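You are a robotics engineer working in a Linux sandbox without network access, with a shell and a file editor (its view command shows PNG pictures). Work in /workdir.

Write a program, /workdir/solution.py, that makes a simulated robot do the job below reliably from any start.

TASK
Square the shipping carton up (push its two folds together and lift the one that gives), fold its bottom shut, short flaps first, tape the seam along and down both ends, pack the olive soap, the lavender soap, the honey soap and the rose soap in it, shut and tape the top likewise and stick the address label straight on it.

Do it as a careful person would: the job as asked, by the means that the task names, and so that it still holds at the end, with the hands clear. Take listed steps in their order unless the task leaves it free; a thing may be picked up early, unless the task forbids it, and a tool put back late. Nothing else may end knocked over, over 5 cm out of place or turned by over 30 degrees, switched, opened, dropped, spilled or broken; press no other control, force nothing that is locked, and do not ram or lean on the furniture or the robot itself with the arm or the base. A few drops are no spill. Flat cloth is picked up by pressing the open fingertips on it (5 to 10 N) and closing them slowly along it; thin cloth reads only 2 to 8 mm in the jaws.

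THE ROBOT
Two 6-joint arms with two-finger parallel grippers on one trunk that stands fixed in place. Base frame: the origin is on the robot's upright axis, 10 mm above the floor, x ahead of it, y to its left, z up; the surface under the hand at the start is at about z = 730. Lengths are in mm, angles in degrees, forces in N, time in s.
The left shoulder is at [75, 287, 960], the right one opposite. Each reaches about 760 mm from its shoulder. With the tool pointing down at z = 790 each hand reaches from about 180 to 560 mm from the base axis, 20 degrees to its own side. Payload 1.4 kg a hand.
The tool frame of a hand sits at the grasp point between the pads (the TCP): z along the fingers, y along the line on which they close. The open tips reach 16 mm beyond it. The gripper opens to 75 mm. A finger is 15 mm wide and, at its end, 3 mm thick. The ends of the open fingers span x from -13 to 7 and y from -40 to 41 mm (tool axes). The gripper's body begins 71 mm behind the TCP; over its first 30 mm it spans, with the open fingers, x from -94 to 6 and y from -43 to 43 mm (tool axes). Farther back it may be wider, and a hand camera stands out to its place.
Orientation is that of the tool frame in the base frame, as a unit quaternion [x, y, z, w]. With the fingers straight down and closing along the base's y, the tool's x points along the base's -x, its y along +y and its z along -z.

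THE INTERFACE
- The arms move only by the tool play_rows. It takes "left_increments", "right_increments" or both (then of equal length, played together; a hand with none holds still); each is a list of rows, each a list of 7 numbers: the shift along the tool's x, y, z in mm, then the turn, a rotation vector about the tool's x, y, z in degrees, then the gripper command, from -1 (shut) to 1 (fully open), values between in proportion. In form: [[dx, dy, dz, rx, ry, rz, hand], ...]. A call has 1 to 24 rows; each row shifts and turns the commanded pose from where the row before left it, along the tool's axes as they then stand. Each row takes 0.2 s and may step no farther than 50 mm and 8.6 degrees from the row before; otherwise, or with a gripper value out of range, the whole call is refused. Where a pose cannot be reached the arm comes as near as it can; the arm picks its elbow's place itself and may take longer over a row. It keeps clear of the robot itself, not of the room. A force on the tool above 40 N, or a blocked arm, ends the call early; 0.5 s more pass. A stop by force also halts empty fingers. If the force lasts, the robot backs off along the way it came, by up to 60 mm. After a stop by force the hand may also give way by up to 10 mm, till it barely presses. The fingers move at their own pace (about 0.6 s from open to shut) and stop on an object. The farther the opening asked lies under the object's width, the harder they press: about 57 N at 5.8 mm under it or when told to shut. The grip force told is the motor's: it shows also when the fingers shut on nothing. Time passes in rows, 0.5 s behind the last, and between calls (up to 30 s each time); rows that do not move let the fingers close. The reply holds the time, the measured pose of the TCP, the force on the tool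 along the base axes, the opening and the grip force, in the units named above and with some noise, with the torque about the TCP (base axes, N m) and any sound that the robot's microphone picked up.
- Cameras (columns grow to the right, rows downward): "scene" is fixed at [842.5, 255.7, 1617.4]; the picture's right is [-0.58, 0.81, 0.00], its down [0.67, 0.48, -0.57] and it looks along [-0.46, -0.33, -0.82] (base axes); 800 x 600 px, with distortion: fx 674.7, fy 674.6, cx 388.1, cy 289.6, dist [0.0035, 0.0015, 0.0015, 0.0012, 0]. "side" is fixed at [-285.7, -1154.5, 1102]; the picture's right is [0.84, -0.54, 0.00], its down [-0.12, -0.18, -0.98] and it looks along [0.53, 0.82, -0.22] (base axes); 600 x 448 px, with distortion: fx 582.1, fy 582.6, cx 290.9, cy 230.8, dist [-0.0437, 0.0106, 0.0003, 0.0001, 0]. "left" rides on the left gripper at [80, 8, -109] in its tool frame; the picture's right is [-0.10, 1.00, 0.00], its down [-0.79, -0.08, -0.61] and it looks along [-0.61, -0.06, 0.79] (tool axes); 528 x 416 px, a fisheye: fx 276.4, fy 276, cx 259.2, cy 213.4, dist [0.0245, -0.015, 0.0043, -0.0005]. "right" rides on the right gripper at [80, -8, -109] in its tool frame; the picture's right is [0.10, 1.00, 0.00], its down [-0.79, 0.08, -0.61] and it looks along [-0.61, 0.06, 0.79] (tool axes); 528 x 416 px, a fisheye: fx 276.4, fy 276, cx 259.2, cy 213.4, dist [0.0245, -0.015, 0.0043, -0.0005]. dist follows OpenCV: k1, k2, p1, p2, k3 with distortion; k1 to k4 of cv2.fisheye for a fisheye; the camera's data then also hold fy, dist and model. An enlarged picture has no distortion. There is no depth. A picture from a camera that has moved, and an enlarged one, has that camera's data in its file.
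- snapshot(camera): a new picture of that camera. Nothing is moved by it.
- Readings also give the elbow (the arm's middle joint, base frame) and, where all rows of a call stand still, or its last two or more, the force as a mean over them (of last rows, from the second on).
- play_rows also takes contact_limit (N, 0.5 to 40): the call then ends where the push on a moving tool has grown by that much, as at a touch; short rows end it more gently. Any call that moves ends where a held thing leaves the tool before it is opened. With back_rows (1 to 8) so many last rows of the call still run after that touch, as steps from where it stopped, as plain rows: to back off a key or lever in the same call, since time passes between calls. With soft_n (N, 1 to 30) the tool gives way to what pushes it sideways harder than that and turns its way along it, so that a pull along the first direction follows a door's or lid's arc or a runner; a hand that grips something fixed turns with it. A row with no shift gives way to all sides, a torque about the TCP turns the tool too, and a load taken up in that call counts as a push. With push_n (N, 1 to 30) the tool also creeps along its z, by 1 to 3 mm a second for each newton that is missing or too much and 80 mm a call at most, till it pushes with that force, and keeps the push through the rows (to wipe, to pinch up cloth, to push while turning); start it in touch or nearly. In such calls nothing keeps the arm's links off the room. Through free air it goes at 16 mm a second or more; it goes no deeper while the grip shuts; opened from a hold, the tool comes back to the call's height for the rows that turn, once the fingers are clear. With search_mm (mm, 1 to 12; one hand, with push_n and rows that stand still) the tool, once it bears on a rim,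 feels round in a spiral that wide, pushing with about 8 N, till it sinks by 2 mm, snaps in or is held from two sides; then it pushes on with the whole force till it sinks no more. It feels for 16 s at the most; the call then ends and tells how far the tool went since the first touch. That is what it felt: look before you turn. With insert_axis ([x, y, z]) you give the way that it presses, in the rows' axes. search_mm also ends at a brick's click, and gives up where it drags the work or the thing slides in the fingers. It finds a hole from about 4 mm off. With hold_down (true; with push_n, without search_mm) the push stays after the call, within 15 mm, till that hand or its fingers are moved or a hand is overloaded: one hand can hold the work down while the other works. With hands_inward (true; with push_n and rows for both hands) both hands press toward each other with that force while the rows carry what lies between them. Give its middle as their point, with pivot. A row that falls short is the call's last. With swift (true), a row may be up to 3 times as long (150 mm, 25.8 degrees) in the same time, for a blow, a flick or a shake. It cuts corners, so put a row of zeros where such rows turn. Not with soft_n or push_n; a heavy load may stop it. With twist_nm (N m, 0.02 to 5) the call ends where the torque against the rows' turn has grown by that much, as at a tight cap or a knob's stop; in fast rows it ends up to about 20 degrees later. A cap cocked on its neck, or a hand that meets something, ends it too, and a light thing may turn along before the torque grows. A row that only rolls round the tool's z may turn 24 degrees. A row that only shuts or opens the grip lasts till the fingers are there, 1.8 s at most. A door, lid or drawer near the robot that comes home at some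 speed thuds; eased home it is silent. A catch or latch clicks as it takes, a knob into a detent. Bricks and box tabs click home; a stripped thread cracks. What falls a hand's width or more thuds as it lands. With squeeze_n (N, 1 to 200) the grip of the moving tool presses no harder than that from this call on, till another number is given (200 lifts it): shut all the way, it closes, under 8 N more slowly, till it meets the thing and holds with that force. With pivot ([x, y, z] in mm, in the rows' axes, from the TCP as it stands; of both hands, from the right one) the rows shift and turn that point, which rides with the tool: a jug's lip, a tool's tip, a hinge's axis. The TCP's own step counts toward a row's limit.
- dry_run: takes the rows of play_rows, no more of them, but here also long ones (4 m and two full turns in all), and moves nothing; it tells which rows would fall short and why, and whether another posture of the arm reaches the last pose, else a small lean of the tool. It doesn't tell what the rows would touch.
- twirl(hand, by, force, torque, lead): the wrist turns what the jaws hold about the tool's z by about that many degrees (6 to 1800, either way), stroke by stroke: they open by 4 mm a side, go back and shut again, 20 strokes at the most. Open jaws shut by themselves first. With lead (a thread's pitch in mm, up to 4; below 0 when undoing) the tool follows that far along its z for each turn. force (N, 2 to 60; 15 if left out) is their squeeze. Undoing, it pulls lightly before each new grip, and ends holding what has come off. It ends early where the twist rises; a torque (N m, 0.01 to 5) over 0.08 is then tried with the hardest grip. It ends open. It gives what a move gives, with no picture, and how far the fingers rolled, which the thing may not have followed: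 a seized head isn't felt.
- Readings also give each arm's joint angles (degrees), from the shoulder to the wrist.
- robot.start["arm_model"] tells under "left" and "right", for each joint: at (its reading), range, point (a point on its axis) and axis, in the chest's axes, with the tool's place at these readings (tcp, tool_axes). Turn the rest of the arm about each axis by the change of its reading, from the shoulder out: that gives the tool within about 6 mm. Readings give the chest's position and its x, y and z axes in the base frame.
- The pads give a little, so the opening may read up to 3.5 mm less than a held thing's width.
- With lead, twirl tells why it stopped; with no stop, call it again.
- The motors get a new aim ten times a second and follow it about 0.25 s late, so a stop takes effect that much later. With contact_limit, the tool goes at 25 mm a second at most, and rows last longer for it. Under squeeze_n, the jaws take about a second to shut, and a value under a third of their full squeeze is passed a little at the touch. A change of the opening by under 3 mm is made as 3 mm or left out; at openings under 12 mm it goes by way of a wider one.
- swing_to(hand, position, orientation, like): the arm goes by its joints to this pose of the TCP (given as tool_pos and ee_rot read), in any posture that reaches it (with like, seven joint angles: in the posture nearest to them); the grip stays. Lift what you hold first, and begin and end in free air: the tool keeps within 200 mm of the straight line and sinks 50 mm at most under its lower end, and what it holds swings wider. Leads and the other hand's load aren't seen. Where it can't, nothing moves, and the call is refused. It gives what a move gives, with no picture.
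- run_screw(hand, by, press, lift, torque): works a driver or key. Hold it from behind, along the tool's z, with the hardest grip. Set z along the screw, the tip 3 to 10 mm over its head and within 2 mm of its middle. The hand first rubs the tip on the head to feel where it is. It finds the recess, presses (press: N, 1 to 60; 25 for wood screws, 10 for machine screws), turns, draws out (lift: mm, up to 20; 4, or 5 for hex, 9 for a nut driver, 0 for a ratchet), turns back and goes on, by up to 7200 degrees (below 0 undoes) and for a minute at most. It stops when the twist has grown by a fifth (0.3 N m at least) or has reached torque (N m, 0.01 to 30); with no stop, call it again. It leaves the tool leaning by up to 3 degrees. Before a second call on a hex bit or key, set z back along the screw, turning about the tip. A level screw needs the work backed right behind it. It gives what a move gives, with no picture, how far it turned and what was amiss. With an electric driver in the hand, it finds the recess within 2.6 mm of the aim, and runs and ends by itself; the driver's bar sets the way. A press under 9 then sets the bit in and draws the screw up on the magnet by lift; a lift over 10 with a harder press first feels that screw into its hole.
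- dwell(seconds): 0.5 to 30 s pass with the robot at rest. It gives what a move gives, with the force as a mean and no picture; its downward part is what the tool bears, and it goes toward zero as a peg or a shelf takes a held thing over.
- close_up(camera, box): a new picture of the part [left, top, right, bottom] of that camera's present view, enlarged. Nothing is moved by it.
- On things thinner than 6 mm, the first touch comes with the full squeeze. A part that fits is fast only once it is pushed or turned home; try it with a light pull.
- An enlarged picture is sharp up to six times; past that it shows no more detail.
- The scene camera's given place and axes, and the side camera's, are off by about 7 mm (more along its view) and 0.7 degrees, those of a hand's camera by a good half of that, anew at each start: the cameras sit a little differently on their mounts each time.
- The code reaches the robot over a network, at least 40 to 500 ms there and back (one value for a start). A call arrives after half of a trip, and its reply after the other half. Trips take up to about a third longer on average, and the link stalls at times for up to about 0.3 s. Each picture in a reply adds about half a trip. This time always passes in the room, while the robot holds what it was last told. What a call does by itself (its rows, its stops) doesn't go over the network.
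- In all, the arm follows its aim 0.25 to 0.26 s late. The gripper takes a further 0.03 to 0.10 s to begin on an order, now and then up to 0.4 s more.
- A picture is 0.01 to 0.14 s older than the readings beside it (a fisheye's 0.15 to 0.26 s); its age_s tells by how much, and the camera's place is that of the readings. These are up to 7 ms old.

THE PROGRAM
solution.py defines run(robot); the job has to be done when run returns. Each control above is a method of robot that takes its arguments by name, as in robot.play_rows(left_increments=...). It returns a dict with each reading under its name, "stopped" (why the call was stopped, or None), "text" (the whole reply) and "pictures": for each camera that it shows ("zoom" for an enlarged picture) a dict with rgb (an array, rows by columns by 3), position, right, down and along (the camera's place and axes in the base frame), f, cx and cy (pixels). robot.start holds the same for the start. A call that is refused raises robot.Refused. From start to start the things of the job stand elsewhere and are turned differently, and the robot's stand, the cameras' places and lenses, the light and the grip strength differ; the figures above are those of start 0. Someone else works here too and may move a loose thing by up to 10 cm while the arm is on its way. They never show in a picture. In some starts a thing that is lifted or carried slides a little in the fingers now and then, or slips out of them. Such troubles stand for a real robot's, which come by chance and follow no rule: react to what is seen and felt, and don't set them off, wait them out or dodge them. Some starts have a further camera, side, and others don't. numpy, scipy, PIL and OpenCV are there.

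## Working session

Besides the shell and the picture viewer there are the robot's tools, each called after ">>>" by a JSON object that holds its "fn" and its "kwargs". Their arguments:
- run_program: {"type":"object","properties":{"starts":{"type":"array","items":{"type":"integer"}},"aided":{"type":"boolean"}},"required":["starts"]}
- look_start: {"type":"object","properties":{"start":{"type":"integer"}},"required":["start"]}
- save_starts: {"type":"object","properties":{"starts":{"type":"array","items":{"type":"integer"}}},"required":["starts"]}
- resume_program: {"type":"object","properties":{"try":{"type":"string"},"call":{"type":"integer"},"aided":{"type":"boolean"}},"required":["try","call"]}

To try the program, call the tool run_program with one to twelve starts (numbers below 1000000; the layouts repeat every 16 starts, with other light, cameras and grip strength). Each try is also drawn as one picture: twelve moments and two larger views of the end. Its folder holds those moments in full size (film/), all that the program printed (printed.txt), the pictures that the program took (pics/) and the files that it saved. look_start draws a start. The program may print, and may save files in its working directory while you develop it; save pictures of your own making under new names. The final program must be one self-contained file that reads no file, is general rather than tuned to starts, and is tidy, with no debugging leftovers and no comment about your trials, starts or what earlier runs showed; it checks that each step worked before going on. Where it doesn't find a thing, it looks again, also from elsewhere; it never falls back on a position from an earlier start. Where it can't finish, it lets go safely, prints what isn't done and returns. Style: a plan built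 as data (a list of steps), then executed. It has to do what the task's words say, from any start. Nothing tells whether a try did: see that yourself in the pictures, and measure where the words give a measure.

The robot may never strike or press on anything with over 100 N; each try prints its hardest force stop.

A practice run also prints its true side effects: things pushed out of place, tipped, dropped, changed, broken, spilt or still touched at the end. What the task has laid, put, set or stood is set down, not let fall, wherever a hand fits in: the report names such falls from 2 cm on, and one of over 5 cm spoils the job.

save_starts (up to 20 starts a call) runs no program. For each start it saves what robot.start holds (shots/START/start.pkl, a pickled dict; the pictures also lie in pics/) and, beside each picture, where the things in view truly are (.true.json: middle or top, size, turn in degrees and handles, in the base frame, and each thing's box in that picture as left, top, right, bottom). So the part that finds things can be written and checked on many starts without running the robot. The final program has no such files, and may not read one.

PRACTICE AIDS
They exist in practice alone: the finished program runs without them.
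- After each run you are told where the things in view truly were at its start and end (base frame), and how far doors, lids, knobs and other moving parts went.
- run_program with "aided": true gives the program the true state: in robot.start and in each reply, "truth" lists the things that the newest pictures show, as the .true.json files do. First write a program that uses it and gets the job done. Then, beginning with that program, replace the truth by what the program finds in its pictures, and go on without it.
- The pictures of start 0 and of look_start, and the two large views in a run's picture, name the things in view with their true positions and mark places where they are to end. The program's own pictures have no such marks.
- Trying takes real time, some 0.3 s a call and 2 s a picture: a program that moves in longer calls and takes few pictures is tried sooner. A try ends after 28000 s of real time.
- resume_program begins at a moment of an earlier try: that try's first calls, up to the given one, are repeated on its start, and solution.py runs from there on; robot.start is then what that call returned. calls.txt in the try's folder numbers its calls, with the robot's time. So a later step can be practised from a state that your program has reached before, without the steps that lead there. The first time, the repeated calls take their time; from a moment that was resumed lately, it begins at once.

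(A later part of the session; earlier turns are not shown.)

>>> {"fn": "run_program", "kwargs": {"starts": [64,68,71,72,73,74,76,65,67,69,70,77], "aided": true}}

```text
start 64: the program ran to its end; ended at 1200 s after 703 calls; force stops 0; side effects: none; picture: runs/068_start64/film.png
truly, at the start (base frame, mm): shipping carton middle [339.0, -184.0, 739.0], turned -44.0 degrees; olive soap middle [295.0, 46.0, 754.0], turned -157.0 degrees; shipping carton inside top [312.0, -213.0, 816.0], turned -44.0 degrees; lavender soap middle [471.0, 208.0, 754.0], turned -164.0 degrees; honey soap middle [444.0, 40.0, 754.0], turned -55.0 degrees; rose soap middle [320.0, 248.0, 754.0], turned 90.0 degrees; address label middle [560.0, 27.0, 812.0], turned -119.0 degrees; shipping carton left wall middle [314.0, -160.0, 745.0], turned to 2.0 degrees (shut 90.0, open 0.0); shipping carton left top flap middle [369.0, -102.0, 745.0], turned to 0.0 degrees (shut 90.0, open 0.0); shipping carton left bottom flap middle [258.0, -217.0, 745.0], turned to 0.0 degrees (shut 90.0, open 0.0); shipping carton front top flap middle [397.0, -124.0, 739.0], turned to 0.0 degrees (shut 90.0, open 0.0); shipping carton front bottom flap middle [281.0, -245.0, 739.0], turned to 0.0 degrees (shut 90.0, open 0.0); shipping carton back wall middle [447.0, -289.0, 748.0], turned to 178.0 degrees (shut 90.0, open 0.0); shipping carton back top flap middle [505.0, -228.0, 748.0], turned to 0.0 degrees (shut 90.0, open 0.0); shipping carton back bottom flap middle [389.0, -349.0, 748.0], turned to 0.0 degrees (shut 90.0, open 0.0); shipping carton right wall middle [472.0, -313.0, 741.0], turned to 2.0 degrees (shut 90.0, open 0.0)
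truly, at the end (base frame, mm): shipping carton middle [487.0, -87.0, 784.0], turned -52.0 degrees; olive soap middle [472.0, -170.0, 761.0], turned -53.0 degrees; shipping carton inside top [427.0, -134.0, 745.0], turned -52.0 degrees; lavender soap middle [411.0, -86.0, 761.0], turned -52.0 degrees; honey soap middle [470.0, -172.0, 794.0], turned -52.0 degrees; rose soap middle [409.0, -88.0, 794.0], turned -52.0 degrees; address label middle [560.0, 27.0, 812.0], turned -119.0 degrees; shipping carton back top flap middle [372.0, -184.0, 868.0], turned to 4.6 degrees (shut 90.0, open 0.0); shipping carton back wall middle [369.0, -186.0, 784.0], turned to 92.0 degrees (shut 90.0, open 0.0); shipping carton right top flap middle [499.0, -226.0, 864.0], turned to -3.5 degrees (shut 90.0, open 0.0); shipping carton left top flap middle [359.0, -49.0, 864.0], turned to 1.1 degrees (shut 90.0, open 0.0); shipping carton front top flap middle [487.0, -87.0, 868.0], turned to -0.2 degrees (shut 90.0, open 0.0); shipping carton right wall middle [497.0, -224.0, 784.0], turned to 88.0 degrees (shut 90.0, open 0.0); shipping carton back bottom flap middle [399.0, -162.0, 739.0], turned to 90.1 degrees (shut 90.0, open 0.0); shipping carton left wall middle [359.0, -48.0, 784.0], turned to 88.0 degrees (shut 90.0, open 0.0); shipping carton right bottom flap middle [473.0, -195.0, 743.0], turned to 89.8 degrees (shut 90.0, open 0.0)
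truly, parts that move: shipping carton left wall turns from 90 (shut) to 0 (open) degrees: 2 at the start, 2 to 134.7 on the way, 88 at the end; shipping carton left top flap turns from 90 (shut) to 0 (open) degrees: 0 at the start, 0 to 4.2 on the way, 1.1 at the end; shipping carton left bottom flap turns from 90 (shut) to 0 (open) degrees: 0 at the start, 0 to 129.2 on the way, 89.8 at the end; shipping carton front top flap turns from 90 (shut) to 0 (open) degrees: 0 at the start, -0.7 to 1.2 on the way, -0.2 at the end; shipping carton front bottom flap turns from 90 (shut) to 0 (open) degrees: 0 at the start, -1.8 to 90.3 on the way, 90.1 at the end; shipping carton back wall turns from 90 (shut) to 0 (open) degrees: 178 at the start, 45.3 to 178 on the way, 92 at the end; shipping carton back top flap turns from 90 (shut) to 0 (open) degrees: 0 at the start, 0 to 5.8 on the way, 4.6 at the end; shipping carton back bottom flap turns from 90 (shut) to 0 (open) degrees: 0 at the start, -4.7 to 90.3 on the way, 90.1 at the end
Could not square the carton up: the carton is not to be made out
Could not roll the carton onto its side: the carton has not rolled
Could not fold the first short top flap: a short flap has not taken its fold
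Could not fold the first short top flap: the flap is not in the fingers
Could not fold the first short top flap: the flap is not in the fingers
Could not fold the first short top flap: the flap is not in the fingers

start 68: the program ran to its end; ended at 1077 s after 506 calls; force stops 0; side effects: none; picture: runs/068_start68/film.png
truly, at the start (base frame, mm): shipping carton middle [359.0, -79.0, 747.0], turned -89.0 degrees; olive soap middle [266.0, 109.0, 762.0], turned 4.0 degrees; shipping carton inside top [320.0, -80.0, 824.0], turned -89.0 degrees; lavender soap middle [244.0, 250.0, 762.0], turned -32.0 degrees; honey soap middle [393.0, 88.0, 762.0], turned 168.0 degrees; rose soap middle [474.0, 269.0, 762.0], turned 86.0 degrees; address label middle [498.0, 149.0, 820.0], turned -89.0 degrees; shipping carton left bottom flap middle [279.0, -45.0, 753.0], turned to 0.0 degrees (shut 90.0, open 0.0); shipping carton front bottom flap middle [276.0, -80.0, 747.0], turned to 0.0 degrees (shut 90.0, open 0.0); shipping carton left wall middle [359.0, -44.0, 753.0], turned to 2.0 degrees (shut 90.0, open 0.0); shipping carton back bottom flap middle [279.0, -230.0, 756.0], turned to 0.0 degrees (shut 90.0, open 0.0); shipping carton left top flap middle [439.0, -42.0, 753.0], turned to 0.0 degrees (shut 90.0, open 0.0); label feeder middle [536.0, 150.0, 783.0], turned -89.0 degrees; shipping carton front top flap middle [443.0, -77.0, 747.0], turned to 0.0 degrees (shut 90.0, open 0.0); shipping carton back wall middle [362.0, -229.0, 756.0], turned to 178.0 degrees (shut 90.0, open 0.0); shipping carton right bottom flap middle [283.0, -265.0, 749.0], turned to -0.0 degrees (shut 90.0, open 0.0)
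truly, at the end (base frame, mm): shipping carton middle [385.0, -187.0, 867.0], turned -51.0 degrees; olive soap middle [266.0, 109.0, 762.0], turned 4.0 degrees; shipping carton inside top [445.0, -139.0, 906.0], turned -51.0 degrees; lavender soap middle [244.0, 250.0, 762.0], turned -32.0 degrees; honey soap middle [363.0, 323.0, 762.0], turned 133.0 degrees; rose soap middle [474.0, 269.0, 762.0], turned 86.0 degrees; address label middle [498.0, 149.0, 820.0], turned -89.0 degrees; shipping carton front bottom flap middle [415.0, -163.0, 912.0], turned to 90.3 degrees (shut 90.0, open 0.0); shipping carton right bottom flap middle [494.0, -198.0, 908.0], turned to 90.0 degrees (shut 90.0, open 0.0); shipping carton left bottom flap middle [400.0, -85.0, 908.0], turned to 90.0 degrees (shut 90.0, open 0.0); shipping carton back bottom flap middle [479.0, -120.0, 912.0], turned to 90.3 degrees (shut 90.0, open 0.0); shipping carton right wall middle [517.0, -229.0, 867.0], turned to 87.4 degrees (shut 90.0, open 0.0); shipping carton front top flap middle [385.0, -186.0, 783.0], turned to 0.7 degrees (shut 90.0, open 0.0); shipping carton left wall middle [377.0, -54.0, 867.0], turned to 87.4 degrees (shut 90.0, open 0.0); red tape gun middle [385.0, -456.0, 774.0], turned 32.0 degrees; shipping carton back wall middle [509.0, -96.0, 867.0], turned to 92.6 degrees (shut 90.0, open 0.0)
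truly, parts that move: shipping carton left bottom flap turns from 90 (shut) to 0 (open) degrees: 0 at the start, 0 to 123.5 on the way, 90 at the end; shipping carton front bottom flap turns from 90 (shut) to 0 (open) degrees: 0 at the start, -1.9 to 90.3 on the way, 90.3 at the end; shipping carton left wall turns from 90 (shut) to 0 (open) degrees: 2 at the start, 2 to 135 on the way, 87.4 at the end; shipping carton back bottom flap turns from 90 (shut) to 0 (open) degrees: 0 at the start, -4.2 to 90.3 on the way, 90.3 at the end; shipping carton left top flap turns from 90 (shut) to 0 (open) degrees: 0 at the start, 0 to 2.4 on the way, 1.3 at the end; shipping carton front top flap turns from 90 (shut) to 0 (open) degrees: 0 at the start, 0 to 1.9 on the way, 0.7 at the end; shipping carton back wall turns from 90 (shut) to 0 (open) degrees: 178 at the start, 45 to 178 on the way, 92.6 at the end; shipping carton right bottom flap turns from 90 (shut) to 0 (open) degrees: -0 at the start, -0 to 126.6 on the way, 90 at the end
Could not square the carton up: the carton is not to be made out
Could not tape the bottom: the gun is no longer under the hand
Could not tape the bottom: the tape does not cover the seam
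Could not tape the bottom: the tape does not cover the seam
Could not tape the bottom: the tape does not cover the seam

start 71: the program ran to its end; ended at 1334 s after 718 calls; force stops 0; side effects: none; picture: runs/068_start71/film.png
truly, at the start (base frame, mm): shipping carton middle [412.0, -76.0, 747.0], turned -89.0 degrees; olive soap middle [323.0, 152.0, 762.0], turned 177.0 degrees; shipping carton inside top [372.0, -76.0, 824.0], turned -89.0 degrees; lavender soap middle [348.0, 287.0, 762.0], turned -26.0 degrees; honey soap middle [444.0, 115.0, 762.0], turned -3.0 degrees; rose soap middle [493.0, 283.0, 762.0], turned -161.0 degrees; address label middle [551.0, 151.0, 820.0], turned -89.0 degrees; shipping carton left bottom flap middle [331.0, -42.0, 754.0], turned to 0.0 degrees (shut 90.0, open 0.0); shipping carton front bottom flap middle [328.0, -77.0, 747.0], turned to 0.0 degrees (shut 90.0, open 0.0); shipping carton left wall middle [411.0, -41.0, 754.0], turned to 2.0 degrees (shut 90.0, open 0.0); shipping carton back bottom flap middle [330.0, -227.0, 756.0], turned to 0.0 degrees (shut 90.0, open 0.0); shipping carton back wall middle [414.0, -226.0, 756.0], turned to 178.0 degrees (shut 90.0, open 0.0); shipping carton right bottom flap middle [335.0, -262.0, 750.0], turned to -0.0 degrees (shut 90.0, open 0.0); shipping carton left top flap middle [491.0, -39.0, 754.0], turned to 0.0 degrees (shut 90.0, open 0.0); shipping carton front top flap middle [496.0, -74.0, 747.0], turned to 0.0 degrees (shut 90.0, open 0.0); shipping carton right wall middle [415.0, -261.0, 750.0], turned to 2.0 degrees (shut 90.0, open 0.0)
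truly, at the end (base frame, mm): shipping carton middle [502.0, -106.0, 793.0], turned -52.0 degrees; olive soap middle [490.0, -183.0, 769.0], turned -53.0 degrees; shipping carton inside top [442.0, -154.0, 753.0], turned -52.0 degrees; lavender soap middle [422.0, -98.0, 769.0], turned -52.0 degrees; honey soap middle [486.0, -192.0, 802.0], turned -53.0 degrees; rose soap middle [420.0, -105.0, 802.0], turned 128.0 degrees; address label middle [415.0, -179.0, 840.0], turned -140.0 degrees; shipping carton back top flap middle [416.0, -183.0, 838.0], turned to 90.2 degrees (shut 90.0, open 0.0); shipping carton back wall middle [386.0, -206.0, 793.0], turned to 92.6 degrees (shut 90.0, open 0.0); shipping carton right top flap middle [489.0, -215.0, 835.0], turned to 89.9 degrees (shut 90.0, open 0.0); shipping carton left top flap middle [400.0, -97.0, 835.0], turned to 89.9 degrees (shut 90.0, open 0.0); shipping carton front top flap middle [472.0, -130.0, 838.0], turned to 90.2 degrees (shut 90.0, open 0.0); shipping carton right wall middle [514.0, -244.0, 793.0], turned to 87.4 degrees (shut 90.0, open 0.0); shipping carton back bottom flap middle [416.0, -183.0, 747.0], turned to 90.0 degrees (shut 90.0, open 0.0); shipping carton left wall middle [375.0, -69.0, 793.0], turned to 87.4 degrees (shut 90.0, open 0.0); shipping carton right bottom flap middle [489.0, -215.0, 751.0], turned to 89.7 degrees (shut 90.0, open 0.0)
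truly, parts that move: shipping carton left bottom flap turns from 90 (shut) to 0 (open) degrees: 0 at the start, 0 to 122.4 on the way, 89.7 at the end; shipping carton front bottom flap turns from 90 (shut) to 0 (open) degrees: 0 at the start, -1.9 to 90.3 on the way, 90 at the end; shipping carton left wall turns from 90 (shut) to 0 (open) degrees: 2 at the start, 2 to 135 on the way, 87.4 at the end; shipping carton back bottom flap turns from 90 (shut) to 0 (open) degrees: 0 at the start, -4.1 to 90.3 on the way, 90 at the end; shipping carton back wall turns from 90 (shut) to 0 (open) degrees: 178 at the start, 45 to 178 on the way, 92.6 at the end; shipping carton right bottom flap turns from 90 (shut) to 0 (open) degrees: -0 at the start, -0 to 128.1 on the way, 89.7 at the end; shipping carton left top flap turns from 90 (shut) to 0 (open) degrees: 0 at the start, 0 to 101 on the way, 89.9 at the end; shipping carton front top flap turns from 90 (shut) to 0 (open) degrees: 0 at the start, -2.2 to 90.3 on the way, 90.2 at the end

start 72: the program ran to its end; ended at 1470 s after 772 calls; force stops 0; side effects: none; picture: runs/068_start72/film.png
truly, at the start (base frame, mm): shipping carton middle [393.0, -225.0, 742.0], turned -97.0 degrees; olive soap middle [328.0, -25.0, 757.0], turned -4.0 degrees; shipping carton inside top [354.0, -220.0, 819.0], turned -97.0 degrees; lavender soap middle [314.0, 105.0, 757.0], turned 53.0 degrees; honey soap middle [452.0, -41.0, 757.0], turned -11.0 degrees; rose soap middle [459.0, 60.0, 757.0], turned -23.0 degrees; address label middle [564.0, -20.0, 815.0], turned -97.0 degrees; shipping carton left bottom flap middle [318.0, -180.0, 749.0], turned to 0.0 degrees (shut 90.0, open 0.0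); shipping carton front bottom flap middle [310.0, -214.0, 742.0], turned to 0.0 degrees (shut 90.0, open 0.0); shipping carton left wall middle [397.0, -190.0, 749.0], turned to 2.0 degrees (shut 90.0, open 0.0); shipping carton left top flap middle [477.0, -201.0, 749.0], turned to 0.0 degrees (shut 90.0, open 0.0); shipping carton back bottom flap middle [291.0, -363.0, 751.0], turned to 0.0 degrees (shut 90.0, open 0.0); shipping carton front top flap middle [476.0, -236.0, 742.0], turned to 0.0 degrees (shut 90.0, open 0.0); shipping carton back wall middle [374.0, -374.0, 751.0], turned to 178.0 degrees (shut 90.0, open 0.0); shipping carton right bottom flap middle [290.0, -398.0, 745.0], turned to -0.0 degrees (shut 90.0, open 0.0); shipping carton right wall middle [369.0, -409.0, 745.0], turned to 2.0 degrees (shut 90.0, open 0.0)
truly, at the end (base frame, mm): shipping carton middle [492.0, -118.0, 788.0], turned -54.0 degrees; olive soap middle [474.0, -201.0, 764.0], turned 126.0 degrees; shipping carton inside top [430.0, -163.0, 748.0], turned -54.0 degrees; lavender soap middle [413.0, -114.0, 764.0], turned -52.0 degrees; honey soap middle [478.0, -204.0, 797.0], turned 128.0 degrees; rose soap middle [420.0, -118.0, 797.0], turned 128.0 degrees; address label middle [385.0, -166.0, 835.0], turned -143.0 degrees; shipping carton back top flap middle [403.0, -191.0, 833.0], turned to 90.2 degrees (shut 90.0, open 0.0); shipping carton back wall middle [372.0, -214.0, 788.0], turned to 92.6 degrees (shut 90.0, open 0.0); shipping carton right top flap middle [474.0, -226.0, 830.0], turned to 89.9 degrees (shut 90.0, open 0.0); shipping carton left top flap middle [390.0, -105.0, 830.0], turned to 89.9 degrees (shut 90.0, open 0.0); shipping carton front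 top flap middle [461.0, -140.0, 833.0], turned to 90.2 degrees (shut 90.0, open 0.0); shipping carton right wall middle [498.0, -256.0, 788.0], turned to 87.4 degrees (shut 90.0, open 0.0); shipping carton back bottom flap middle [403.0, -191.0, 742.0], turned to 90.0 degrees (shut 90.0, open 0.0); shipping carton left wall middle [366.0, -76.0, 788.0], turned to 87.4 degrees (shut 90.0, open 0.0); shipping carton right bottom flap middle [474.0, -226.0, 746.0], turned to 89.7 degrees (shut 90.0, open 0.0)
truly, parts that move: shipping carton left bottom flap turns from 90 (shut) to 0 (open) degrees: 0 at the start, 0 to 118.9 on the way, 89.7 at the end; shipping carton front bottom flap turns from 90 (shut) to 0 (open) degrees: 0 at the start, -1.8 to 90.3 on the way, 90 at the end; shipping carton left wall turns from 90 (shut) to 0 (open) degrees: 2 at the start, 2 to 135 on the way, 87.4 at the end; shipping carton left top flap turns from 90 (shut) to 0 (open) degrees: 0 at the start, 0 to 101 on the way, 89.9 at the end; shipping carton back bottom flap turns from 90 (shut) to 0 (open) degrees: 0 at the start, -4.2 to 90.3 on the way, 90 at the end; shipping carton front top flap turns from 90 (shut) to 0 (open) degrees: 0 at the start, -0.7 to 90.3 on the way, 90.2 at the end; shipping carton back wall turns from 90 (shut) to 0 (open) degrees: 178 at the start, 45 to 178 on the way, 92.6 at the end; shipping carton right bottom flap turns from 90 (shut) to 0 (open) degrees: -0 at the start, -0 to 124.7 on the way, 89.7 at the end
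Could not move the soaps out of the way: the honey soap is not in the fingers

start 73: the program ran to its end; ended at 652 s after 388 calls; force stops 1, the hardest at 43 N; side effects: none; picture: runs/068_start73/film.png
truly, at the start (base frame, mm): olive soap middle [471.0, 233.0, 747.0], turned -67.0 degrees; shipping carton inside top [427.0, 37.0, 809.0], turned -77.0 degrees; lavender soap middle [287.0, 339.0, 747.0], turned -73.0 degrees; honey soap middle [432.0, 400.0, 747.0], turned 10.0 degrees; rose soap middle [332.0, 203.0, 747.0], turned -107.0 degrees; address label middle [553.0, 299.0, 806.0], turned -77.0 degrees; shipping carton left bottom flap middle [380.0, 62.0, 739.0], turned to 0.0 degrees (shut 90.0, open 0.0); shipping carton front bottom flap middle [384.0, 27.0, 733.0], turned to 0.0 degrees (shut 90.0, open 0.0); shipping carton left wall middle [458.0, 81.0, 739.0], turned to 2.0 degrees (shut 90.0, open 0.0); shipping carton back bottom flap middle [419.0, -119.0, 742.0], turned to 0.0 degrees (shut 90.0, open 0.0); shipping carton right bottom flap middle [431.0, -152.0, 735.0], turned to -0.0 degrees (shut 90.0, open 0.0); shipping carton back wall middle [501.0, -99.0, 742.0], turned to 178.0 degrees (shut 90.0, open 0.0); shipping carton left top flap middle [536.0, 99.0, 739.0], turned to 0.0 degrees (shut 90.0, open 0.0); shipping carton front top flap middle [548.0, 66.0, 733.0], turned to 0.0 degrees (shut 90.0, open 0.0); shipping carton right wall middle [509.0, -134.0, 735.0], turned to 2.0 degrees (shut 90.0, open 0.0); shipping carton back top flap middle [582.0, -80.0, 742.0], turned to 0.0 degrees (shut 90.0, open 0.0)
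truly, at the end (base frame, mm): shipping carton middle [388.0, -137.0, 852.0], turned -65.0 degrees; olive soap middle [471.0, 233.0, 747.0], turned -67.0 degrees; shipping carton inside top [457.0, -104.0, 892.0], turned -65.0 degrees; lavender soap middle [287.0, 339.0, 747.0], turned -73.0 degrees; honey soap middle [432.0, 400.0, 747.0], turned 10.0 degrees; rose soap middle [332.0, 203.0, 747.0], turned -107.0 degrees; address label middle [553.0, 299.0, 806.0], turned -77.0 degrees; shipping carton front bottom flap middle [422.0, -120.0, 898.0], turned to 90.3 degrees (shut 90.0, open 0.0); shipping carton right bottom flap middle [491.0, -173.0, 894.0], turned to 90.0 degrees (shut 90.0, open 0.0); shipping carton right wall middle [506.0, -208.0, 852.0], turned to 87.4 degrees (shut 90.0, open 0.0); shipping carton back bottom flap middle [495.0, -94.0, 898.0], turned to 90.3 degrees (shut 90.0, open 0.0); shipping carton left bottom flap middle [426.0, -41.0, 894.0], turned to 90.0 degrees (shut 90.0, open 0.0); shipping carton front top flap middle [389.0, -136.0, 769.0], turned to 1.4 degrees (shut 90.0, open 0.0); shipping carton left wall middle [412.0, -6.0, 852.0], turned to 87.4 degrees (shut 90.0, open 0.0); shipping carton right top flap middle [506.0, -209.0, 773.0], turned to -0.0 degrees (shut 90.0, open 0.0); label feeder middle [590.0, 308.0, 768.0], turned -77.0 degrees
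truly, parts that move: shipping carton left bottom flap turns from 90 (shut) to 0 (open) degrees: 0 at the start, 0 to 117.3 on the way, 90 at the end; shipping carton front bottom flap turns from 90 (shut) to 0 (open) degrees: 0 at the start, -2 to 90.3 on the way, 90.3 at the end; shipping carton left wall turns from 90 (shut) to 0 (open) degrees: 2 at the start, 2 to 135 on the way, 87.4 at the end; shipping carton back bottom flap turns from 90 (shut) to 0 (open) degrees: 0 at the start, -3.7 to 90.3 on the way, 90.3 at the end; shipping carton right bottom flap turns from 90 (shut) to 0 (open) degrees: -0 at the start, -0 to 124.6 on the way, 90 at the end; shipping carton back wall turns from 90 (shut) to 0 (open) degrees: 178 at the start, 45 to 178 on the way, 92.6 at the end; shipping carton left top flap turns from 90 (shut) to 0 (open) degrees: 0 at the start, 0 to 3.9 on the way, 1.2 at the end; shipping carton front top flap turns from 90 (shut) to 0 (open) degrees: 0 at the start, -1.2 to 1.5 on the way, 1.4 at the end
Could not tape the bottom: an arm cannot follow its way
Could not tape the bottom: an arm cannot follow its way
Could not tape the bottom: stopped in row 18 (left hand): the force on the tool passed its limit at 43 N (the readings are from after the stop); the commanded pose is now the measured one
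Could not tape the bottom: the tape gun is not in the fingers

start 74: the program ran to its end; ended at 1224 s after 716 calls; force stops 0; side effects: none; picture: runs/068_start74/film.png
truly, at the start (base frame, mm): olive soap middle [323.0, 4.0, 763.0], turned 177.0 degrees; shipping carton inside top [362.0, -228.0, 825.0], turned -115.0 degrees; lavender soap middle [365.0, 193.0, 763.0], turned 164.0 degrees; honey soap middle [459.0, -22.0, 763.0], turned 159.0 degrees; rose soap middle [482.0, 115.0, 763.0], turned 111.0 degrees; address label middle [583.0, 9.0, 821.0], turned -120.0 degrees; shipping carton left bottom flap middle [341.0, -179.0, 754.0], turned to 0.0 degrees (shut 90.0, open 0.0); shipping carton front bottom flap middle [322.0, -209.0, 748.0], turned to 0.0 degrees (shut 90.0, open 0.0); shipping carton left wall middle [413.0, -213.0, 754.0], turned to 2.0 degrees (shut 90.0, open 0.0); shipping carton back bottom flap middle [258.0, -344.0, 757.0], turned to 0.0 degrees (shut 90.0, open 0.0); shipping carton left top flap middle [485.0, -247.0, 754.0], turned to 0.0 degrees (shut 90.0, open 0.0); shipping carton back wall middle [333.0, -380.0, 757.0], turned to 178.0 degrees (shut 90.0, open 0.0); shipping carton right bottom flap middle [246.0, -377.0, 750.0], turned to -0.0 degrees (shut 90.0, open 0.0); shipping carton front top flap middle [474.0, -281.0, 748.0], turned to 0.0 degrees (shut 90.0, open 0.0); shipping carton right wall middle [318.0, -412.0, 750.0], turned to 2.0 degrees (shut 90.0, open 0.0); shipping carton back top flap middle [409.0, -416.0, 757.0], turned to 0.0 degrees (shut 90.0, open 0.0)
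truly, at the end (base frame, mm): shipping carton middle [492.0, -107.0, 793.0], turned -52.0 degrees; olive soap middle [478.0, -188.0, 770.0], turned 127.0 degrees; shipping carton inside top [432.0, -154.0, 754.0], turned -52.0 degrees; lavender soap middle [408.0, -106.0, 770.0], turned 129.0 degrees; honey soap middle [480.0, -186.0, 803.0], turned 127.0 degrees; rose soap middle [417.0, -104.0, 803.0], turned -53.0 degrees; address label middle [390.0, -158.0, 841.0], turned -142.0 degrees; shipping carton back top flap middle [405.0, -182.0, 839.0], turned to 90.3 degrees (shut 90.0, open 0.0); shipping carton back wall middle [375.0, -206.0, 794.0], turned to 92.6 degrees (shut 90.0, open 0.0); shipping carton right top flap middle [477.0, -215.0, 835.0], turned to 90.0 degrees (shut 90.0, open 0.0); shipping carton left top flap middle [390.0, -97.0, 835.0], turned to 90.0 degrees (shut 90.0, open 0.0); shipping carton front top flap middle [462.0, -130.0, 839.0], turned to 90.3 degrees (shut 90.0, open 0.0); shipping carton right wall middle [502.0, -245.0, 793.0], turned to 87.4 degrees (shut 90.0, open 0.0); shipping carton back bottom flap middle [405.0, -182.0, 748.0], turned to 90.0 degrees (shut 90.0, open 0.0); shipping carton left wall middle [365.0, -68.0, 793.0], turned to 87.4 degrees (shut 90.0, open 0.0); shipping carton right bottom flap middle [477.0, -215.0, 752.0], turned to 89.7 degrees (shut 90.0, open 0.0)
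truly, parts that move: shipping carton left bottom flap turns from 90 (shut) to 0 (open) degrees: 0 at the start, 0 to 120.8 on the way, 89.7 at the end; shipping carton front bottom flap turns from 90 (shut) to 0 (open) degrees: 0 at the start, -1.9 to 90.3 on the way, 90 at the end; shipping carton left wall turns from 90 (shut) to 0 (open) degrees: 2 at the start, 2 to 135 on the way, 87.4 at the end; shipping carton back bottom flap turns from 90 (shut) to 0 (open) degrees: 0 at the start, -3.9 to 90.3 on the way, 90 at the end; shipping carton left top flap turns from 90 (shut) to 0 (open) degrees: 0 at the start, -0.4 to 101 on the way, 90 at the end; shipping carton back wall turns from 90 (shut) to 0 (open) degrees: 178 at the start, 45 to 178 on the way, 92.6 at the end; shipping carton right bottom flap turns from 90 (shut) to 0 (open) degrees: -0 at the start, -0 to 130.1 on the way, 89.7 at the end; shipping carton front top flap turns from 90 (shut) to 0 (open) degrees: 0 at the start, -1.5 to 90.3 on the way, 90.3 at the end
Could not pack soap 2 of 4: an arm cannot follow its way

start 76: the program ran to its end; ended at 1401 s after 847 calls; force stops 0; side effects: so label is still touched; picture: runs/068_start76/film.png
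truly, at the start (base frame, mm): olive soap middle [591.0, 196.0, 753.0], turned 173.0 degrees; shipping carton inside top [508.0, -110.0, 815.0], turned -116.0 degrees; lavender soap middle [419.0, 137.0, 753.0], turned 16.0 degrees; honey soap middle [568.0, 60.0, 753.0], turned 77.0 degrees; rose soap middle [496.0, 291.0, 753.0], turned 67.0 degrees; address label middle [704.0, 11.0, 812.0], turned -95.0 degrees; shipping carton back bottom flap middle [403.0, -226.0, 747.0], turned to 0.0 degrees (shut 90.0, open 0.0); shipping carton right bottom flap middle [391.0, -259.0, 741.0], turned to -0.0 degrees (shut 90.0, open 0.0); shipping carton front bottom flap middle [468.0, -91.0, 738.0], turned to 0.0 degrees (shut 90.0, open 0.0); shipping carton left bottom flap middle [487.0, -61.0, 745.0], turned to 0.0 degrees (shut 90.0, open 0.0); shipping carton back wall middle [478.0, -262.0, 747.0], turned to 178.0 degrees (shut 90.0, open 0.0); shipping carton right wall middle [463.0, -294.0, 741.0], turned to 2.0 degrees (shut 90.0, open 0.0); shipping carton left wall middle [559.0, -96.0, 745.0], turned to 2.0 degrees (shut 90.0, open 0.0); shipping carton back top flap middle [554.0, -299.0, 747.0], turned to 0.0 degrees (shut 90.0, open 0.0); shipping carton right top flap middle [535.0, -329.0, 741.0], turned to -0.0 degrees (shut 90.0, open 0.0); shipping carton front top flap middle [619.0, -164.0, 738.0], turned to 0.0 degrees (shut 90.0, open 0.0)
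truly, at the end (base frame, mm): shipping carton middle [520.0, -127.0, 784.0], turned -56.0 degrees; olive soap middle [498.0, -201.0, 760.0], turned 123.0 degrees; shipping carton inside top [457.0, -169.0, 744.0], turned -56.0 degrees; lavender soap middle [441.0, -114.0, 760.0], turned 124.0 degrees; honey soap middle [503.0, -210.0, 793.0], turned 124.0 degrees; rose soap middle [444.0, -115.0, 793.0], turned 124.0 degrees; address label middle [328.0, 333.0, 998.0], turned 178.0 degrees; shipping carton back top flap middle [425.0, -191.0, 829.0], turned to 90.3 degrees (shut 90.0, open 0.0); shipping carton back wall middle [393.0, -213.0, 784.0], turned to 90.4 degrees (shut 90.0, open 0.0); shipping carton right top flap middle [498.0, -231.0, 826.0], turned to 90.0 degrees (shut 90.0, open 0.0); shipping carton left top flap middle [416.0, -108.0, 826.0], turned to 90.0 degrees (shut 90.0, open 0.0); shipping carton front top flap middle [489.0, -148.0, 829.0], turned to 90.3 degrees (shut 90.0, open 0.0); shipping carton right wall middle [519.0, -263.0, 784.0], turned to 89.6 degrees (shut 90.0, open 0.0); shipping carton back bottom flap middle [425.0, -191.0, 738.0], turned to 90.0 degrees (shut 90.0, open 0.0); shipping carton left wall middle [394.0, -77.0, 784.0], turned to 89.6 degrees (shut 90.0, open 0.0); shipping carton right bottom flap middle [498.0, -231.0, 742.0], turned to 89.7 degrees (shut 90.0, open 0.0)
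truly, parts that move: shipping carton back bottom flap turns from 90 (shut) to 0 (open) degrees: 0 at the start, -3.8 to 90.3 on the way, 90 at the end; shipping carton right bottom flap turns from 90 (shut) to 0 (open) degrees: -0 at the start, -0 to 125.6 on the way, 89.7 at the end; shipping carton front bottom flap turns from 90 (shut) to 0 (open) degrees: 0 at the start, -1.8 to 90.3 on the way, 90 at the end; shipping carton left bottom flap turns from 90 (shut) to 0 (open) degrees: 0 at the start, 0 to 119 on the way, 89.7 at the end; shipping carton back wall turns from 90 (shut) to 0 (open) degrees: 178 at the start, 45 to 178 on the way, 90.4 at the end; shipping carton right wall turns from 90 (shut) to 0 (open) degrees: 2 at the start, 2 to 135 on the way, 89.6 at the end; shipping carton left wall turns from 90 (shut) to 0 (open) degrees: 2 at the start, 2 to 135 on the way, 89.6 at the end; shipping carton back top flap turns from 90 (shut) to 0 (open) degrees: 0 at the start, -2 to 90.3 on the way, 90.3 at the end
Could not move the soaps out of the way: the lavender has been moved
Could not stick the label on: an arm cannot follow its way
Could not stick the label on: the label is not to be seen
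Could not stick the label on: the label is not to be seen
Could not stick the label on: the label is not to be seen

start 65: the program ran to its end; ended at 1268 s after 719 calls; force stops 0; side effects: none; picture: runs/068_start65/film.png
truly, at the start (base frame, mm): shipping carton middle [369.0, -261.0, 734.0], turned -77.0 degrees; olive soap middle [380.0, -52.0, 748.0], turned -85.0 degrees; shipping carton inside top [331.0, -270.0, 810.0], turned -77.0 degrees; lavender soap middle [382.0, 39.0, 748.0], turned -7.0 degrees; honey soap middle [490.0, -16.0, 748.0], turned -8.0 degrees; rose soap middle [453.0, 138.0, 748.0], turned -119.0 degrees; address label middle [627.0, -72.0, 807.0], turned -121.0 degrees; shipping carton left wall middle [361.0, -227.0, 740.0], turned to 2.0 degrees (shut 90.0, open 0.0); shipping carton left bottom flap middle [283.0, -245.0, 740.0], turned to 0.0 degrees (shut 90.0, open 0.0); shipping carton front bottom flap middle [288.0, -280.0, 734.0], turned to 0.0 degrees (shut 90.0, open 0.0); shipping carton left top flap middle [439.0, -208.0, 740.0], turned to 0.0 degrees (shut 90.0, open 0.0); shipping carton front top flap middle [451.0, -242.0, 734.0], turned to 0.0 degrees (shut 90.0, open 0.0); shipping carton back wall middle [404.0, -407.0, 743.0], turned to 178.0 degrees (shut 90.0, open 0.0); shipping carton back bottom flap middle [322.0, -426.0, 743.0], turned to 0.0 degrees (shut 90.0, open 0.0); shipping carton back top flap middle [485.0, -387.0, 743.0], turned to 0.0 degrees (shut 90.0, open 0.0); shipping carton right wall middle [412.0, -441.0, 736.0], turned to 2.0 degrees (shut 90.0, open 0.0)
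truly, at the end (base frame, mm): shipping carton middle [493.0, -125.0, 779.0], turned -54.0 degrees; olive soap middle [476.0, -204.0, 756.0], turned -55.0 degrees; shipping carton inside top [431.0, -169.0, 740.0], turned -54.0 degrees; lavender soap middle [417.0, -118.0, 756.0], turned 126.0 degrees; honey soap middle [477.0, -211.0, 789.0], turned -52.0 degrees; rose soap middle [412.0, -121.0, 789.0], turned -53.0 degrees; address label middle [390.0, -175.0, 827.0], turned -144.0 degrees; shipping carton back top flap middle [404.0, -197.0, 825.0], turned to 90.3 degrees (shut 90.0, open 0.0); shipping carton back wall middle [373.0, -220.0, 779.0], turned to 92.6 degrees (shut 90.0, open 0.0); shipping carton right top flap middle [475.0, -233.0, 821.0], turned to 89.9 degrees (shut 90.0, open 0.0); shipping carton left top flap middle [391.0, -111.0, 821.0], turned to 89.9 degrees (shut 90.0, open 0.0); shipping carton front top flap middle [462.0, -147.0, 825.0], turned to 90.3 degrees (shut 90.0, open 0.0); shipping carton right wall middle [499.0, -263.0, 779.0], turned to 87.4 degrees (shut 90.0, open 0.0); shipping carton back bottom flap middle [404.0, -197.0, 734.0], turned to 90.0 degrees (shut 90.0, open 0.0); shipping carton left wall middle [367.0, -82.0, 779.0], turned to 87.4 degrees (shut 90.0, open 0.0); shipping carton right bottom flap middle [475.0, -233.0, 737.0], turned to 89.7 degrees (shut 90.0, open 0.0)
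truly, parts that move: shipping carton left wall turns from 90 (shut) to 0 (open) degrees: 2 at the start, 2 to 134.6 on the way, 87.4 at the end; shipping carton left bottom flap turns from 90 (shut) to 0 (open) degrees: 0 at the start, 0 to 116.7 on the way, 89.7 at the end; shipping carton front bottom flap turns from 90 (shut) to 0 (open) degrees: 0 at the start, -1.9 to 90.3 on the way, 90 at the end; shipping carton left top flap turns from 90 (shut) to 0 (open) degrees: 0 at the start, 0 to 101.1 on the way, 89.9 at the end; shipping carton front top flap turns from 90 (shut) to 0 (open) degrees: 0 at the start, -1.5 to 90.3 on the way, 90.3 at the end; shipping carton back wall turns from 90 (shut) to 0 (open) degrees: 178 at the start, 45.4 to 178 on the way, 92.6 at the end; shipping carton back bottom flap turns from 90 (shut) to 0 (open) degrees: 0 at the start, -4.1 to 90.3 on the way, 90 at the end; shipping carton back top flap turns from 90 (shut) to 0 (open) degrees: 0 at the start, -2.1 to 90.3 on the way, 90.3 at the end

start 67: the program ran to its end; ended at 1278 s after 746 calls; force stops 0; side effects: none; picture: runs/068_start67/film.png
truly, at the start (base frame, mm): olive soap middle [543.0, 121.0, 756.0], turned 179.0 degrees; shipping carton inside top [476.0, -257.0, 818.0], turned -105.0 degrees; lavender soap middle [307.0, -134.0, 756.0], turned -113.0 degrees; honey soap middle [420.0, -49.0, 756.0], turned 175.0 degrees; rose soap middle [399.0, 103.0, 756.0], turned 24.0 degrees; address label middle [560.0, -14.0, 814.0], turned -110.0 degrees; shipping carton left bottom flap middle [446.0, -213.0, 747.0], turned to 0.0 degrees (shut 90.0, open 0.0); shipping carton front bottom flap middle [434.0, -245.0, 741.0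], turned to 0.0 degrees (shut 90.0, open 0.0); shipping carton left wall middle [524.0, -233.0, 747.0], turned to 2.0 degrees (shut 90.0, open 0.0); shipping carton back bottom flap middle [395.0, -390.0, 750.0], turned to 0.0 degrees (shut 90.0, open 0.0); shipping carton right bottom flap middle [389.0, -425.0, 744.0], turned to -0.0 degrees (shut 90.0, open 0.0); shipping carton back wall middle [476.0, -412.0, 750.0], turned to 178.0 degrees (shut 90.0, open 0.0); label feeder middle [595.0, -27.0, 777.0], turned -110.0 degrees; shipping carton left top flap middle [601.0, -254.0, 747.0], turned to 0.0 degrees (shut 90.0, open 0.0); shipping carton front top flap middle [595.0, -289.0, 741.0], turned to 0.0 degrees (shut 90.0, open 0.0); shipping carton right wall middle [466.0, -446.0, 744.0], turned to 2.0 degrees (shut 90.0, open 0.0)
truly, at the end (base frame, mm): shipping carton middle [494.0, -128.0, 787.0], turned -58.0 degrees; olive soap middle [476.0, -209.0, 763.0], turned 122.0 degrees; shipping carton inside top [429.0, -169.0, 747.0], turned -58.0 degrees; lavender soap middle [410.0, -122.0, 763.0], turned 124.0 degrees; honey soap middle [476.0, -210.0, 796.0], turned 123.0 degrees; rose soap middle [420.0, -123.0, 796.0], turned -55.0 degrees; address label middle [382.0, -169.0, 834.0], turned -146.0 degrees; shipping carton back top flap middle [400.0, -195.0, 832.0], turned to 90.2 degrees (shut 90.0, open 0.0); shipping carton back wall middle [367.0, -216.0, 787.0], turned to 92.6 degrees (shut 90.0, open 0.0); shipping carton right top flap middle [469.0, -235.0, 828.0], turned to 89.9 degrees (shut 90.0, open 0.0); shipping carton left top flap middle [393.0, -109.0, 828.0], turned to 89.9 degrees (shut 90.0, open 0.0); shipping carton front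 top flap middle [462.0, -149.0, 832.0], turned to 90.2 degrees (shut 90.0, open 0.0); shipping carton right wall middle [490.0, -267.0, 787.0], turned to 87.4 degrees (shut 90.0, open 0.0); shipping carton back bottom flap middle [400.0, -195.0, 741.0], turned to 90.0 degrees (shut 90.0, open 0.0); shipping carton left wall middle [371.0, -77.0, 787.0], turned to 87.4 degrees (shut 90.0, open 0.0); shipping carton right bottom flap middle [469.0, -235.0, 745.0], turned to 89.7 degrees (shut 90.0, open 0.0)
truly, parts that move: shipping carton left bottom flap turns from 90 (shut) to 0 (open) degrees: 0 at the start, 0 to 115.2 on the way, 89.7 at the end; shipping carton front bottom flap turns from 90 (shut) to 0 (open) degrees: 0 at the start, -2 to 90.3 on the way, 90 at the end; shipping carton left wall turns from 90 (shut) to 0 (open) degrees: 2 at the start, 2 to 134.1 on the way, 87.4 at the end; shipping carton back bottom flap turns from 90 (shut) to 0 (open) degrees: 0 at the start, -4.9 to 90.3 on the way, 90 at the end; shipping carton right bottom flap turns from 90 (shut) to 0 (open) degrees: -0 at the start, -0 to 123.2 on the way, 89.7 at the end; shipping carton back wall turns from 90 (shut) to 0 (open) degrees: 178 at the start, 45.9 to 178 on the way, 92.6 at the end; shipping carton left top flap turns from 90 (shut) to 0 (open) degrees: 0 at the start, 0 to 101 on the way, 89.9 at the end; shipping carton front top flap turns from 90 (shut) to 0 (open) degrees: 0 at the start, -1.7 to 90.3 on the way, 90.2 at the end
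Could not pack soap 2 of 4: an arm cannot follow its way

start 69: the program ran to its end; ended at 910 s after 537 calls; force stops 0; side effects: none; picture: runs/068_start69/film.png
truly, at the start (base frame, mm): shipping carton middle [401.0, -272.0, 738.0], turned -91.0 degrees; olive soap middle [611.0, -16.0, 753.0], turned 19.0 degrees; shipping carton inside top [361.0, -271.0, 815.0], turned -91.0 degrees; lavender soap middle [478.0, 59.0, 753.0], turned -28.0 degrees; honey soap middle [386.0, 126.0, 753.0], turned -104.0 degrees; rose soap middle [430.0, -64.0, 753.0], turned -99.0 degrees; address label middle [609.0, -186.0, 812.0], turned -88.0 degrees; shipping carton left bottom flap middle [322.0, -235.0, 745.0], turned to 0.0 degrees (shut 90.0, open 0.0); shipping carton front bottom flap middle [317.0, -270.0, 738.0], turned to 0.0 degrees (shut 90.0, open 0.0); shipping carton left wall middle [402.0, -237.0, 745.0], turned to 2.0 degrees (shut 90.0, open 0.0); shipping carton left top flap middle [482.0, -239.0, 745.0], turned to 0.0 degrees (shut 90.0, open 0.0); shipping carton front top flap middle [485.0, -274.0, 738.0], turned to 0.0 degrees (shut 90.0, open 0.0); shipping carton back bottom flap middle [314.0, -420.0, 748.0], turned to 0.0 degrees (shut 90.0, open 0.0); shipping carton back wall middle [397.0, -422.0, 748.0], turned to 178.0 degrees (shut 90.0, open 0.0); shipping carton right bottom flap middle [317.0, -455.0, 741.0], turned to -0.0 degrees (shut 90.0, open 0.0); shipping carton right wall middle [397.0, -457.0, 741.0], turned to 2.0 degrees (shut 90.0, open 0.0)
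truly, at the end (base frame, mm): shipping carton middle [357.0, -250.0, 858.0], turned -70.0 degrees; olive soap middle [457.0, 233.0, 753.0], turned 69.0 degrees; shipping carton inside top [429.0, -223.0, 898.0], turned -70.0 degrees; lavender soap middle [536.0, 194.0, 753.0], turned 71.0 degrees; honey soap middle [619.0, 120.0, 753.0], turned -30.0 degrees; rose soap middle [659.0, 202.0, 753.0], turned -29.0 degrees; address label middle [609.0, -186.0, 812.0], turned -88.0 degrees; shipping carton front bottom flap middle [393.0, -236.0, 904.0], turned to 90.3 degrees (shut 90.0, open 0.0); shipping carton right bottom flap middle [458.0, -295.0, 900.0], turned to 90.0 degrees (shut 90.0, open 0.0); shipping carton left bottom flap middle [404.0, -157.0, 900.0], turned to 90.0 degrees (shut 90.0, open 0.0); shipping carton back bottom flap middle [468.0, -216.0, 904.0], turned to 90.3 degrees (shut 90.0, open 0.0); shipping carton right wall middle [469.0, -331.0, 858.0], turned to 87.4 degrees (shut 90.0, open 0.0); shipping carton left wall middle [392.0, -121.0, 858.0], turned to 87.4 degrees (shut 90.0, open 0.0); shipping carton front top flap middle [358.0, -249.0, 774.0], turned to 0.7 degrees (shut 90.0, open 0.0); shipping carton back wall middle [504.0, -203.0, 858.0], turned to 92.6 degrees (shut 90.0, open 0.0); shipping carton right top flap middle [469.0, -331.0, 778.0], turned to 0.0 degrees (shut 90.0, open 0.0)
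truly, parts that move: shipping carton left bottom flap turns from 90 (shut) to 0 (open) degrees: 0 at the start, 0 to 131.6 on the way, 90 at the end; shipping carton front bottom flap turns from 90 (shut) to 0 (open) degrees: 0 at the start, -1.9 to 90.3 on the way, 90.3 at the end; shipping carton left wall turns from 90 (shut) to 0 (open) degrees: 2 at the start, 2 to 135 on the way, 87.4 at the end; shipping carton left top flap turns from 90 (shut) to 0 (open) degrees: 0 at the start, 0 to 3.7 on the way, 1.2 at the end; shipping carton front top flap turns from 90 (shut) to 0 (open) degrees: 0 at the start, -0.2 to 1.4 on the way, 0.7 at the end; shipping carton back bottom flap turns from 90 (shut) to 0 (open) degrees: 0 at the start, -3.5 to 90.3 on the way, 90.3 at the end; shipping carton back wall turns from 90 (shut) to 0 (open) degrees: 178 at the start, 45 to 178 on the way, 92.6 at the end; shipping carton right bottom flap turns from 90 (shut) to 0 (open) degrees: -0 at the start, -0 to 123.9 on the way, 90 at the end
Could not tape the bottom: an arm cannot follow its way
Could not tape the bottom: an arm cannot follow its way
Could not tape the bottom: an arm cannot follow its way
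Could not tape the bottom: an arm cannot follow its way

start 70: the program ran to its end; ended at 701 s after 471 calls; force stops 0; side effects: none; picture: runs/068_start70/film.png
truly, at the start (base frame, mm): shipping carton middle [485.0, -192.0, 748.0], turned -54.0 degrees; olive soap middle [400.0, 18.0, 763.0], turned 35.0 degrees; shipping carton inside top [453.0, -216.0, 825.0], turned -54.0 degrees; lavender soap middle [531.0, 22.0, 763.0], turned -22.0 degrees; honey soap middle [545.0, 196.0, 763.0], turned -164.0 degrees; rose soap middle [573.0, 100.0, 763.0], turned -12.0 degrees; address label middle [650.0, -15.0, 821.0], turned -88.0 degrees; shipping carton left bottom flap middle [400.0, -211.0, 754.0], turned to 0.0 degrees (shut 90.0, open 0.0); shipping carton left wall middle [464.0, -164.0, 754.0], turned to 2.0 degrees (shut 90.0, open 0.0); shipping carton front bottom flap middle [418.0, -242.0, 748.0], turned to 0.0 degrees (shut 90.0, open 0.0); shipping carton left top flap middle [529.0, -117.0, 754.0], turned to 0.0 degrees (shut 90.0, open 0.0); shipping carton front top flap middle [553.0, -143.0, 748.0], turned to 0.0 degrees (shut 90.0, open 0.0); shipping carton back bottom flap middle [506.0, -363.0, 757.0], turned to 0.0 degrees (shut 90.0, open 0.0); shipping carton back wall middle [574.0, -313.0, 757.0], turned to 178.0 degrees (shut 90.0, open 0.0); shipping carton right bottom flap middle [530.0, -389.0, 750.0], turned to -0.0 degrees (shut 90.0, open 0.0); shipping carton back top flap middle [641.0, -264.0, 757.0], turned to 0.0 degrees (shut 90.0, open 0.0)
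truly, at the end (base frame, mm): shipping carton middle [375.0, -184.0, 901.0], turned -81.0 degrees; olive soap middle [437.0, 278.0, 763.0], turned -112.0 degrees; shipping carton inside top [414.0, -178.0, 825.0], turned -81.0 degrees; lavender soap middle [538.0, 356.0, 763.0], turned 88.0 degrees; honey soap middle [538.0, 238.0, 763.0], turned -110.0 degrees; rose soap middle [633.0, 219.0, 763.0], turned 50.0 degrees; address label middle [650.0, -15.0, 821.0], turned -88.0 degrees; shipping carton front top flap middle [293.0, -198.0, 900.0], turned to 1.6 degrees (shut 90.0, open 0.0); shipping carton right top flap middle [314.0, -310.0, 825.0], turned to 0.0 degrees (shut 90.0, open 0.0); shipping carton right wall middle [393.0, -297.0, 825.0], turned to 88.0 degrees (shut 90.0, open 0.0); shipping carton front bottom flap middle [420.0, -177.0, 863.0], turned to 90.2 degrees (shut 90.0, open 0.0); shipping carton right bottom flap middle [429.0, -253.0, 823.0], turned to 90.0 degrees (shut 90.0, open 0.0); shipping carton back bottom flap middle [421.0, -182.0, 786.0], turned to 90.3 degrees (shut 90.0, open 0.0); shipping carton left top flap middle [279.0, -90.0, 825.0], turned to 1.0 degrees (shut 90.0, open 0.0); shipping carton back top flap middle [293.0, -203.0, 749.0], turned to 1.0 degrees (shut 90.0, open 0.0); shipping carton left bottom flap middle [406.0, -108.0, 826.0], turned to 90.0 degrees (shut 90.0, open 0.0)
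truly, parts that move: shipping carton left bottom flap turns from 90 (shut) to 0 (open) degrees: 0 at the start, 0 to 122.4 on the way, 90 at the end; shipping carton left wall turns from 90 (shut) to 0 (open) degrees: 2 at the start, 2 to 135 on the way, 88 at the end; shipping carton front bottom flap turns from 90 (shut) to 0 (open) degrees: 0 at the start, -1.8 to 90.3 on the way, 90.2 at the end; shipping carton left top flap turns from 90 (shut) to 0 (open) degrees: 0 at the start, 0 to 4.2 on the way, 1 at the end; shipping carton front top flap turns from 90 (shut) to 0 (open) degrees: 0 at the start, -0.3 to 1.6 on the way, 1.6 at the end; shipping carton back bottom flap turns from 90 (shut) to 0 (open) degrees: 0 at the start, -1.5 to 90.3 on the way, 90.3 at the end; shipping carton back wall turns from 90 (shut) to 0 (open) degrees: 178 at the start, 45 to 178 on the way, 92 at the end; shipping carton right bottom flap turns from 90 (shut) to 0 (open) degrees: -0 at the start, -0 to 129.8 on the way, 90 at the end
Could not stand the carton on its bottom: an arm cannot follow its way
Could not stand the carton on its bottom: an arm cannot follow its way
Could not stand the carton on its bottom: an arm cannot follow its way
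Could not stand the carton on its bottom: the left hand has not got where it should

start 77: the program ran to its end; ended at 1306 s after 718 calls; force stops 0; side effects: none; picture: runs/068_start77/film.png
truly, at the start (base frame, mm): shipping carton middle [392.0, -241.0, 734.0], turned -9.0 degrees; olive soap middle [334.0, -3.0, 749.0], turned -22.0 degrees; shipping carton inside top [386.0, -280.0, 811.0], turned -9.0 degrees; lavender soap middle [289.0, 152.0, 749.0], turned -20.0 degrees; honey soap middle [448.0, -3.0, 749.0], turned -97.0 degrees; rose soap middle [529.0, 157.0, 749.0], turned 97.0 degrees; address label middle [555.0, -39.0, 807.0], turned -71.0 degrees; shipping carton left top flap middle [370.0, -157.0, 740.0], turned to 0.0 degrees (shut 90.0, open 0.0); shipping carton left wall middle [358.0, -236.0, 740.0], turned to 2.0 degrees (shut 90.0, open 0.0); shipping carton front top flap middle [406.0, -159.0, 734.0], turned to 0.0 degrees (shut 90.0, open 0.0); shipping carton left bottom flap middle [345.0, -315.0, 740.0], turned to 0.0 degrees (shut 90.0, open 0.0); shipping carton front bottom flap middle [379.0, -324.0, 734.0], turned to 0.0 degrees (shut 90.0, open 0.0); shipping carton back top flap middle [554.0, -182.0, 743.0], turned to 0.0 degrees (shut 90.0, open 0.0); shipping carton back wall middle [540.0, -265.0, 743.0], turned to 178.0 degrees (shut 90.0, open 0.0); shipping carton back bottom flap middle [527.0, -348.0, 743.0], turned to 0.0 degrees (shut 90.0, open 0.0); shipping carton right top flap middle [588.0, -192.0, 736.0], turned to -0.0 degrees (shut 90.0, open 0.0)
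truly, at the end (base frame, mm): shipping carton middle [470.0, -300.0, 779.0], turned -78.0 degrees; olive soap middle [422.0, -371.0, 756.0], turned 100.0 degrees; shipping carton inside top [395.0, -316.0, 740.0], turned -78.0 degrees; lavender soap middle [397.0, -262.0, 756.0], turned -78.0 degrees; honey soap middle [432.0, -376.0, 789.0], turned 106.0 degrees; rose soap middle [405.0, -265.0, 789.0], turned -79.0 degrees; address label middle [351.0, -303.0, 828.0], turned -168.0 degrees; shipping carton back top flap middle [358.0, -331.0, 825.0], turned to 90.3 degrees (shut 90.0, open 0.0); shipping carton left top flap middle [382.0, -247.0, 821.0], turned to 89.9 degrees (shut 90.0, open 0.0); shipping carton front top flap middle [433.0, -308.0, 825.0], turned to 90.3 degrees (shut 90.0, open 0.0); shipping carton back wall middle [321.0, -338.0, 780.0], turned to 92.6 degrees (shut 90.0, open 0.0); shipping carton right top flap middle [409.0, -392.0, 821.0], turned to 89.9 degrees (shut 90.0, open 0.0); shipping carton left wall middle [372.0, -210.0, 780.0], turned to 87.4 degrees (shut 90.0, open 0.0); shipping carton back bottom flap middle [358.0, -331.0, 734.0], turned to 90.0 degrees (shut 90.0, open 0.0); shipping carton left bottom flap middle [382.0, -247.0, 738.0], turned to 89.7 degrees (shut 90.0, open 0.0); shipping carton right wall middle [419.0, -429.0, 780.0], turned to 87.4 degrees (shut 90.0, open 0.0)
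truly, parts that move: shipping carton left top flap turns from 90 (shut) to 0 (open) degrees: 0 at the start, 0 to 101 on the way, 89.9 at the end; shipping carton left wall turns from 90 (shut) to 0 (open) degrees: 2 at the start, 2 to 134.4 on the way, 87.4 at the end; shipping carton front top flap turns from 90 (shut) to 0 (open) degrees: 0 at the start, -1.7 to 90.3 on the way, 90.3 at the end; shipping carton left bottom flap turns from 90 (shut) to 0 (open) degrees: 0 at the start, 0 to 118.4 on the way, 89.7 at the end; shipping carton front bottom flap turns from 90 (shut) to 0 (open) degrees: 0 at the start, -1.8 to 90.3 on the way, 90 at the end; shipping carton back top flap turns from 90 (shut) to 0 (open) degrees: 0 at the start, -2 to 90.3 on the way, 90.3 at the end; shipping carton back wall turns from 90 (shut) to 0 (open) degrees: 178 at the start, 45.6 to 178 on the way, 92.6 at the end; shipping carton back bottom flap turns from 90 (shut) to 0 (open) degrees: 0 at the start, -3.6 to 90.3 on the way, 90 at the end
```

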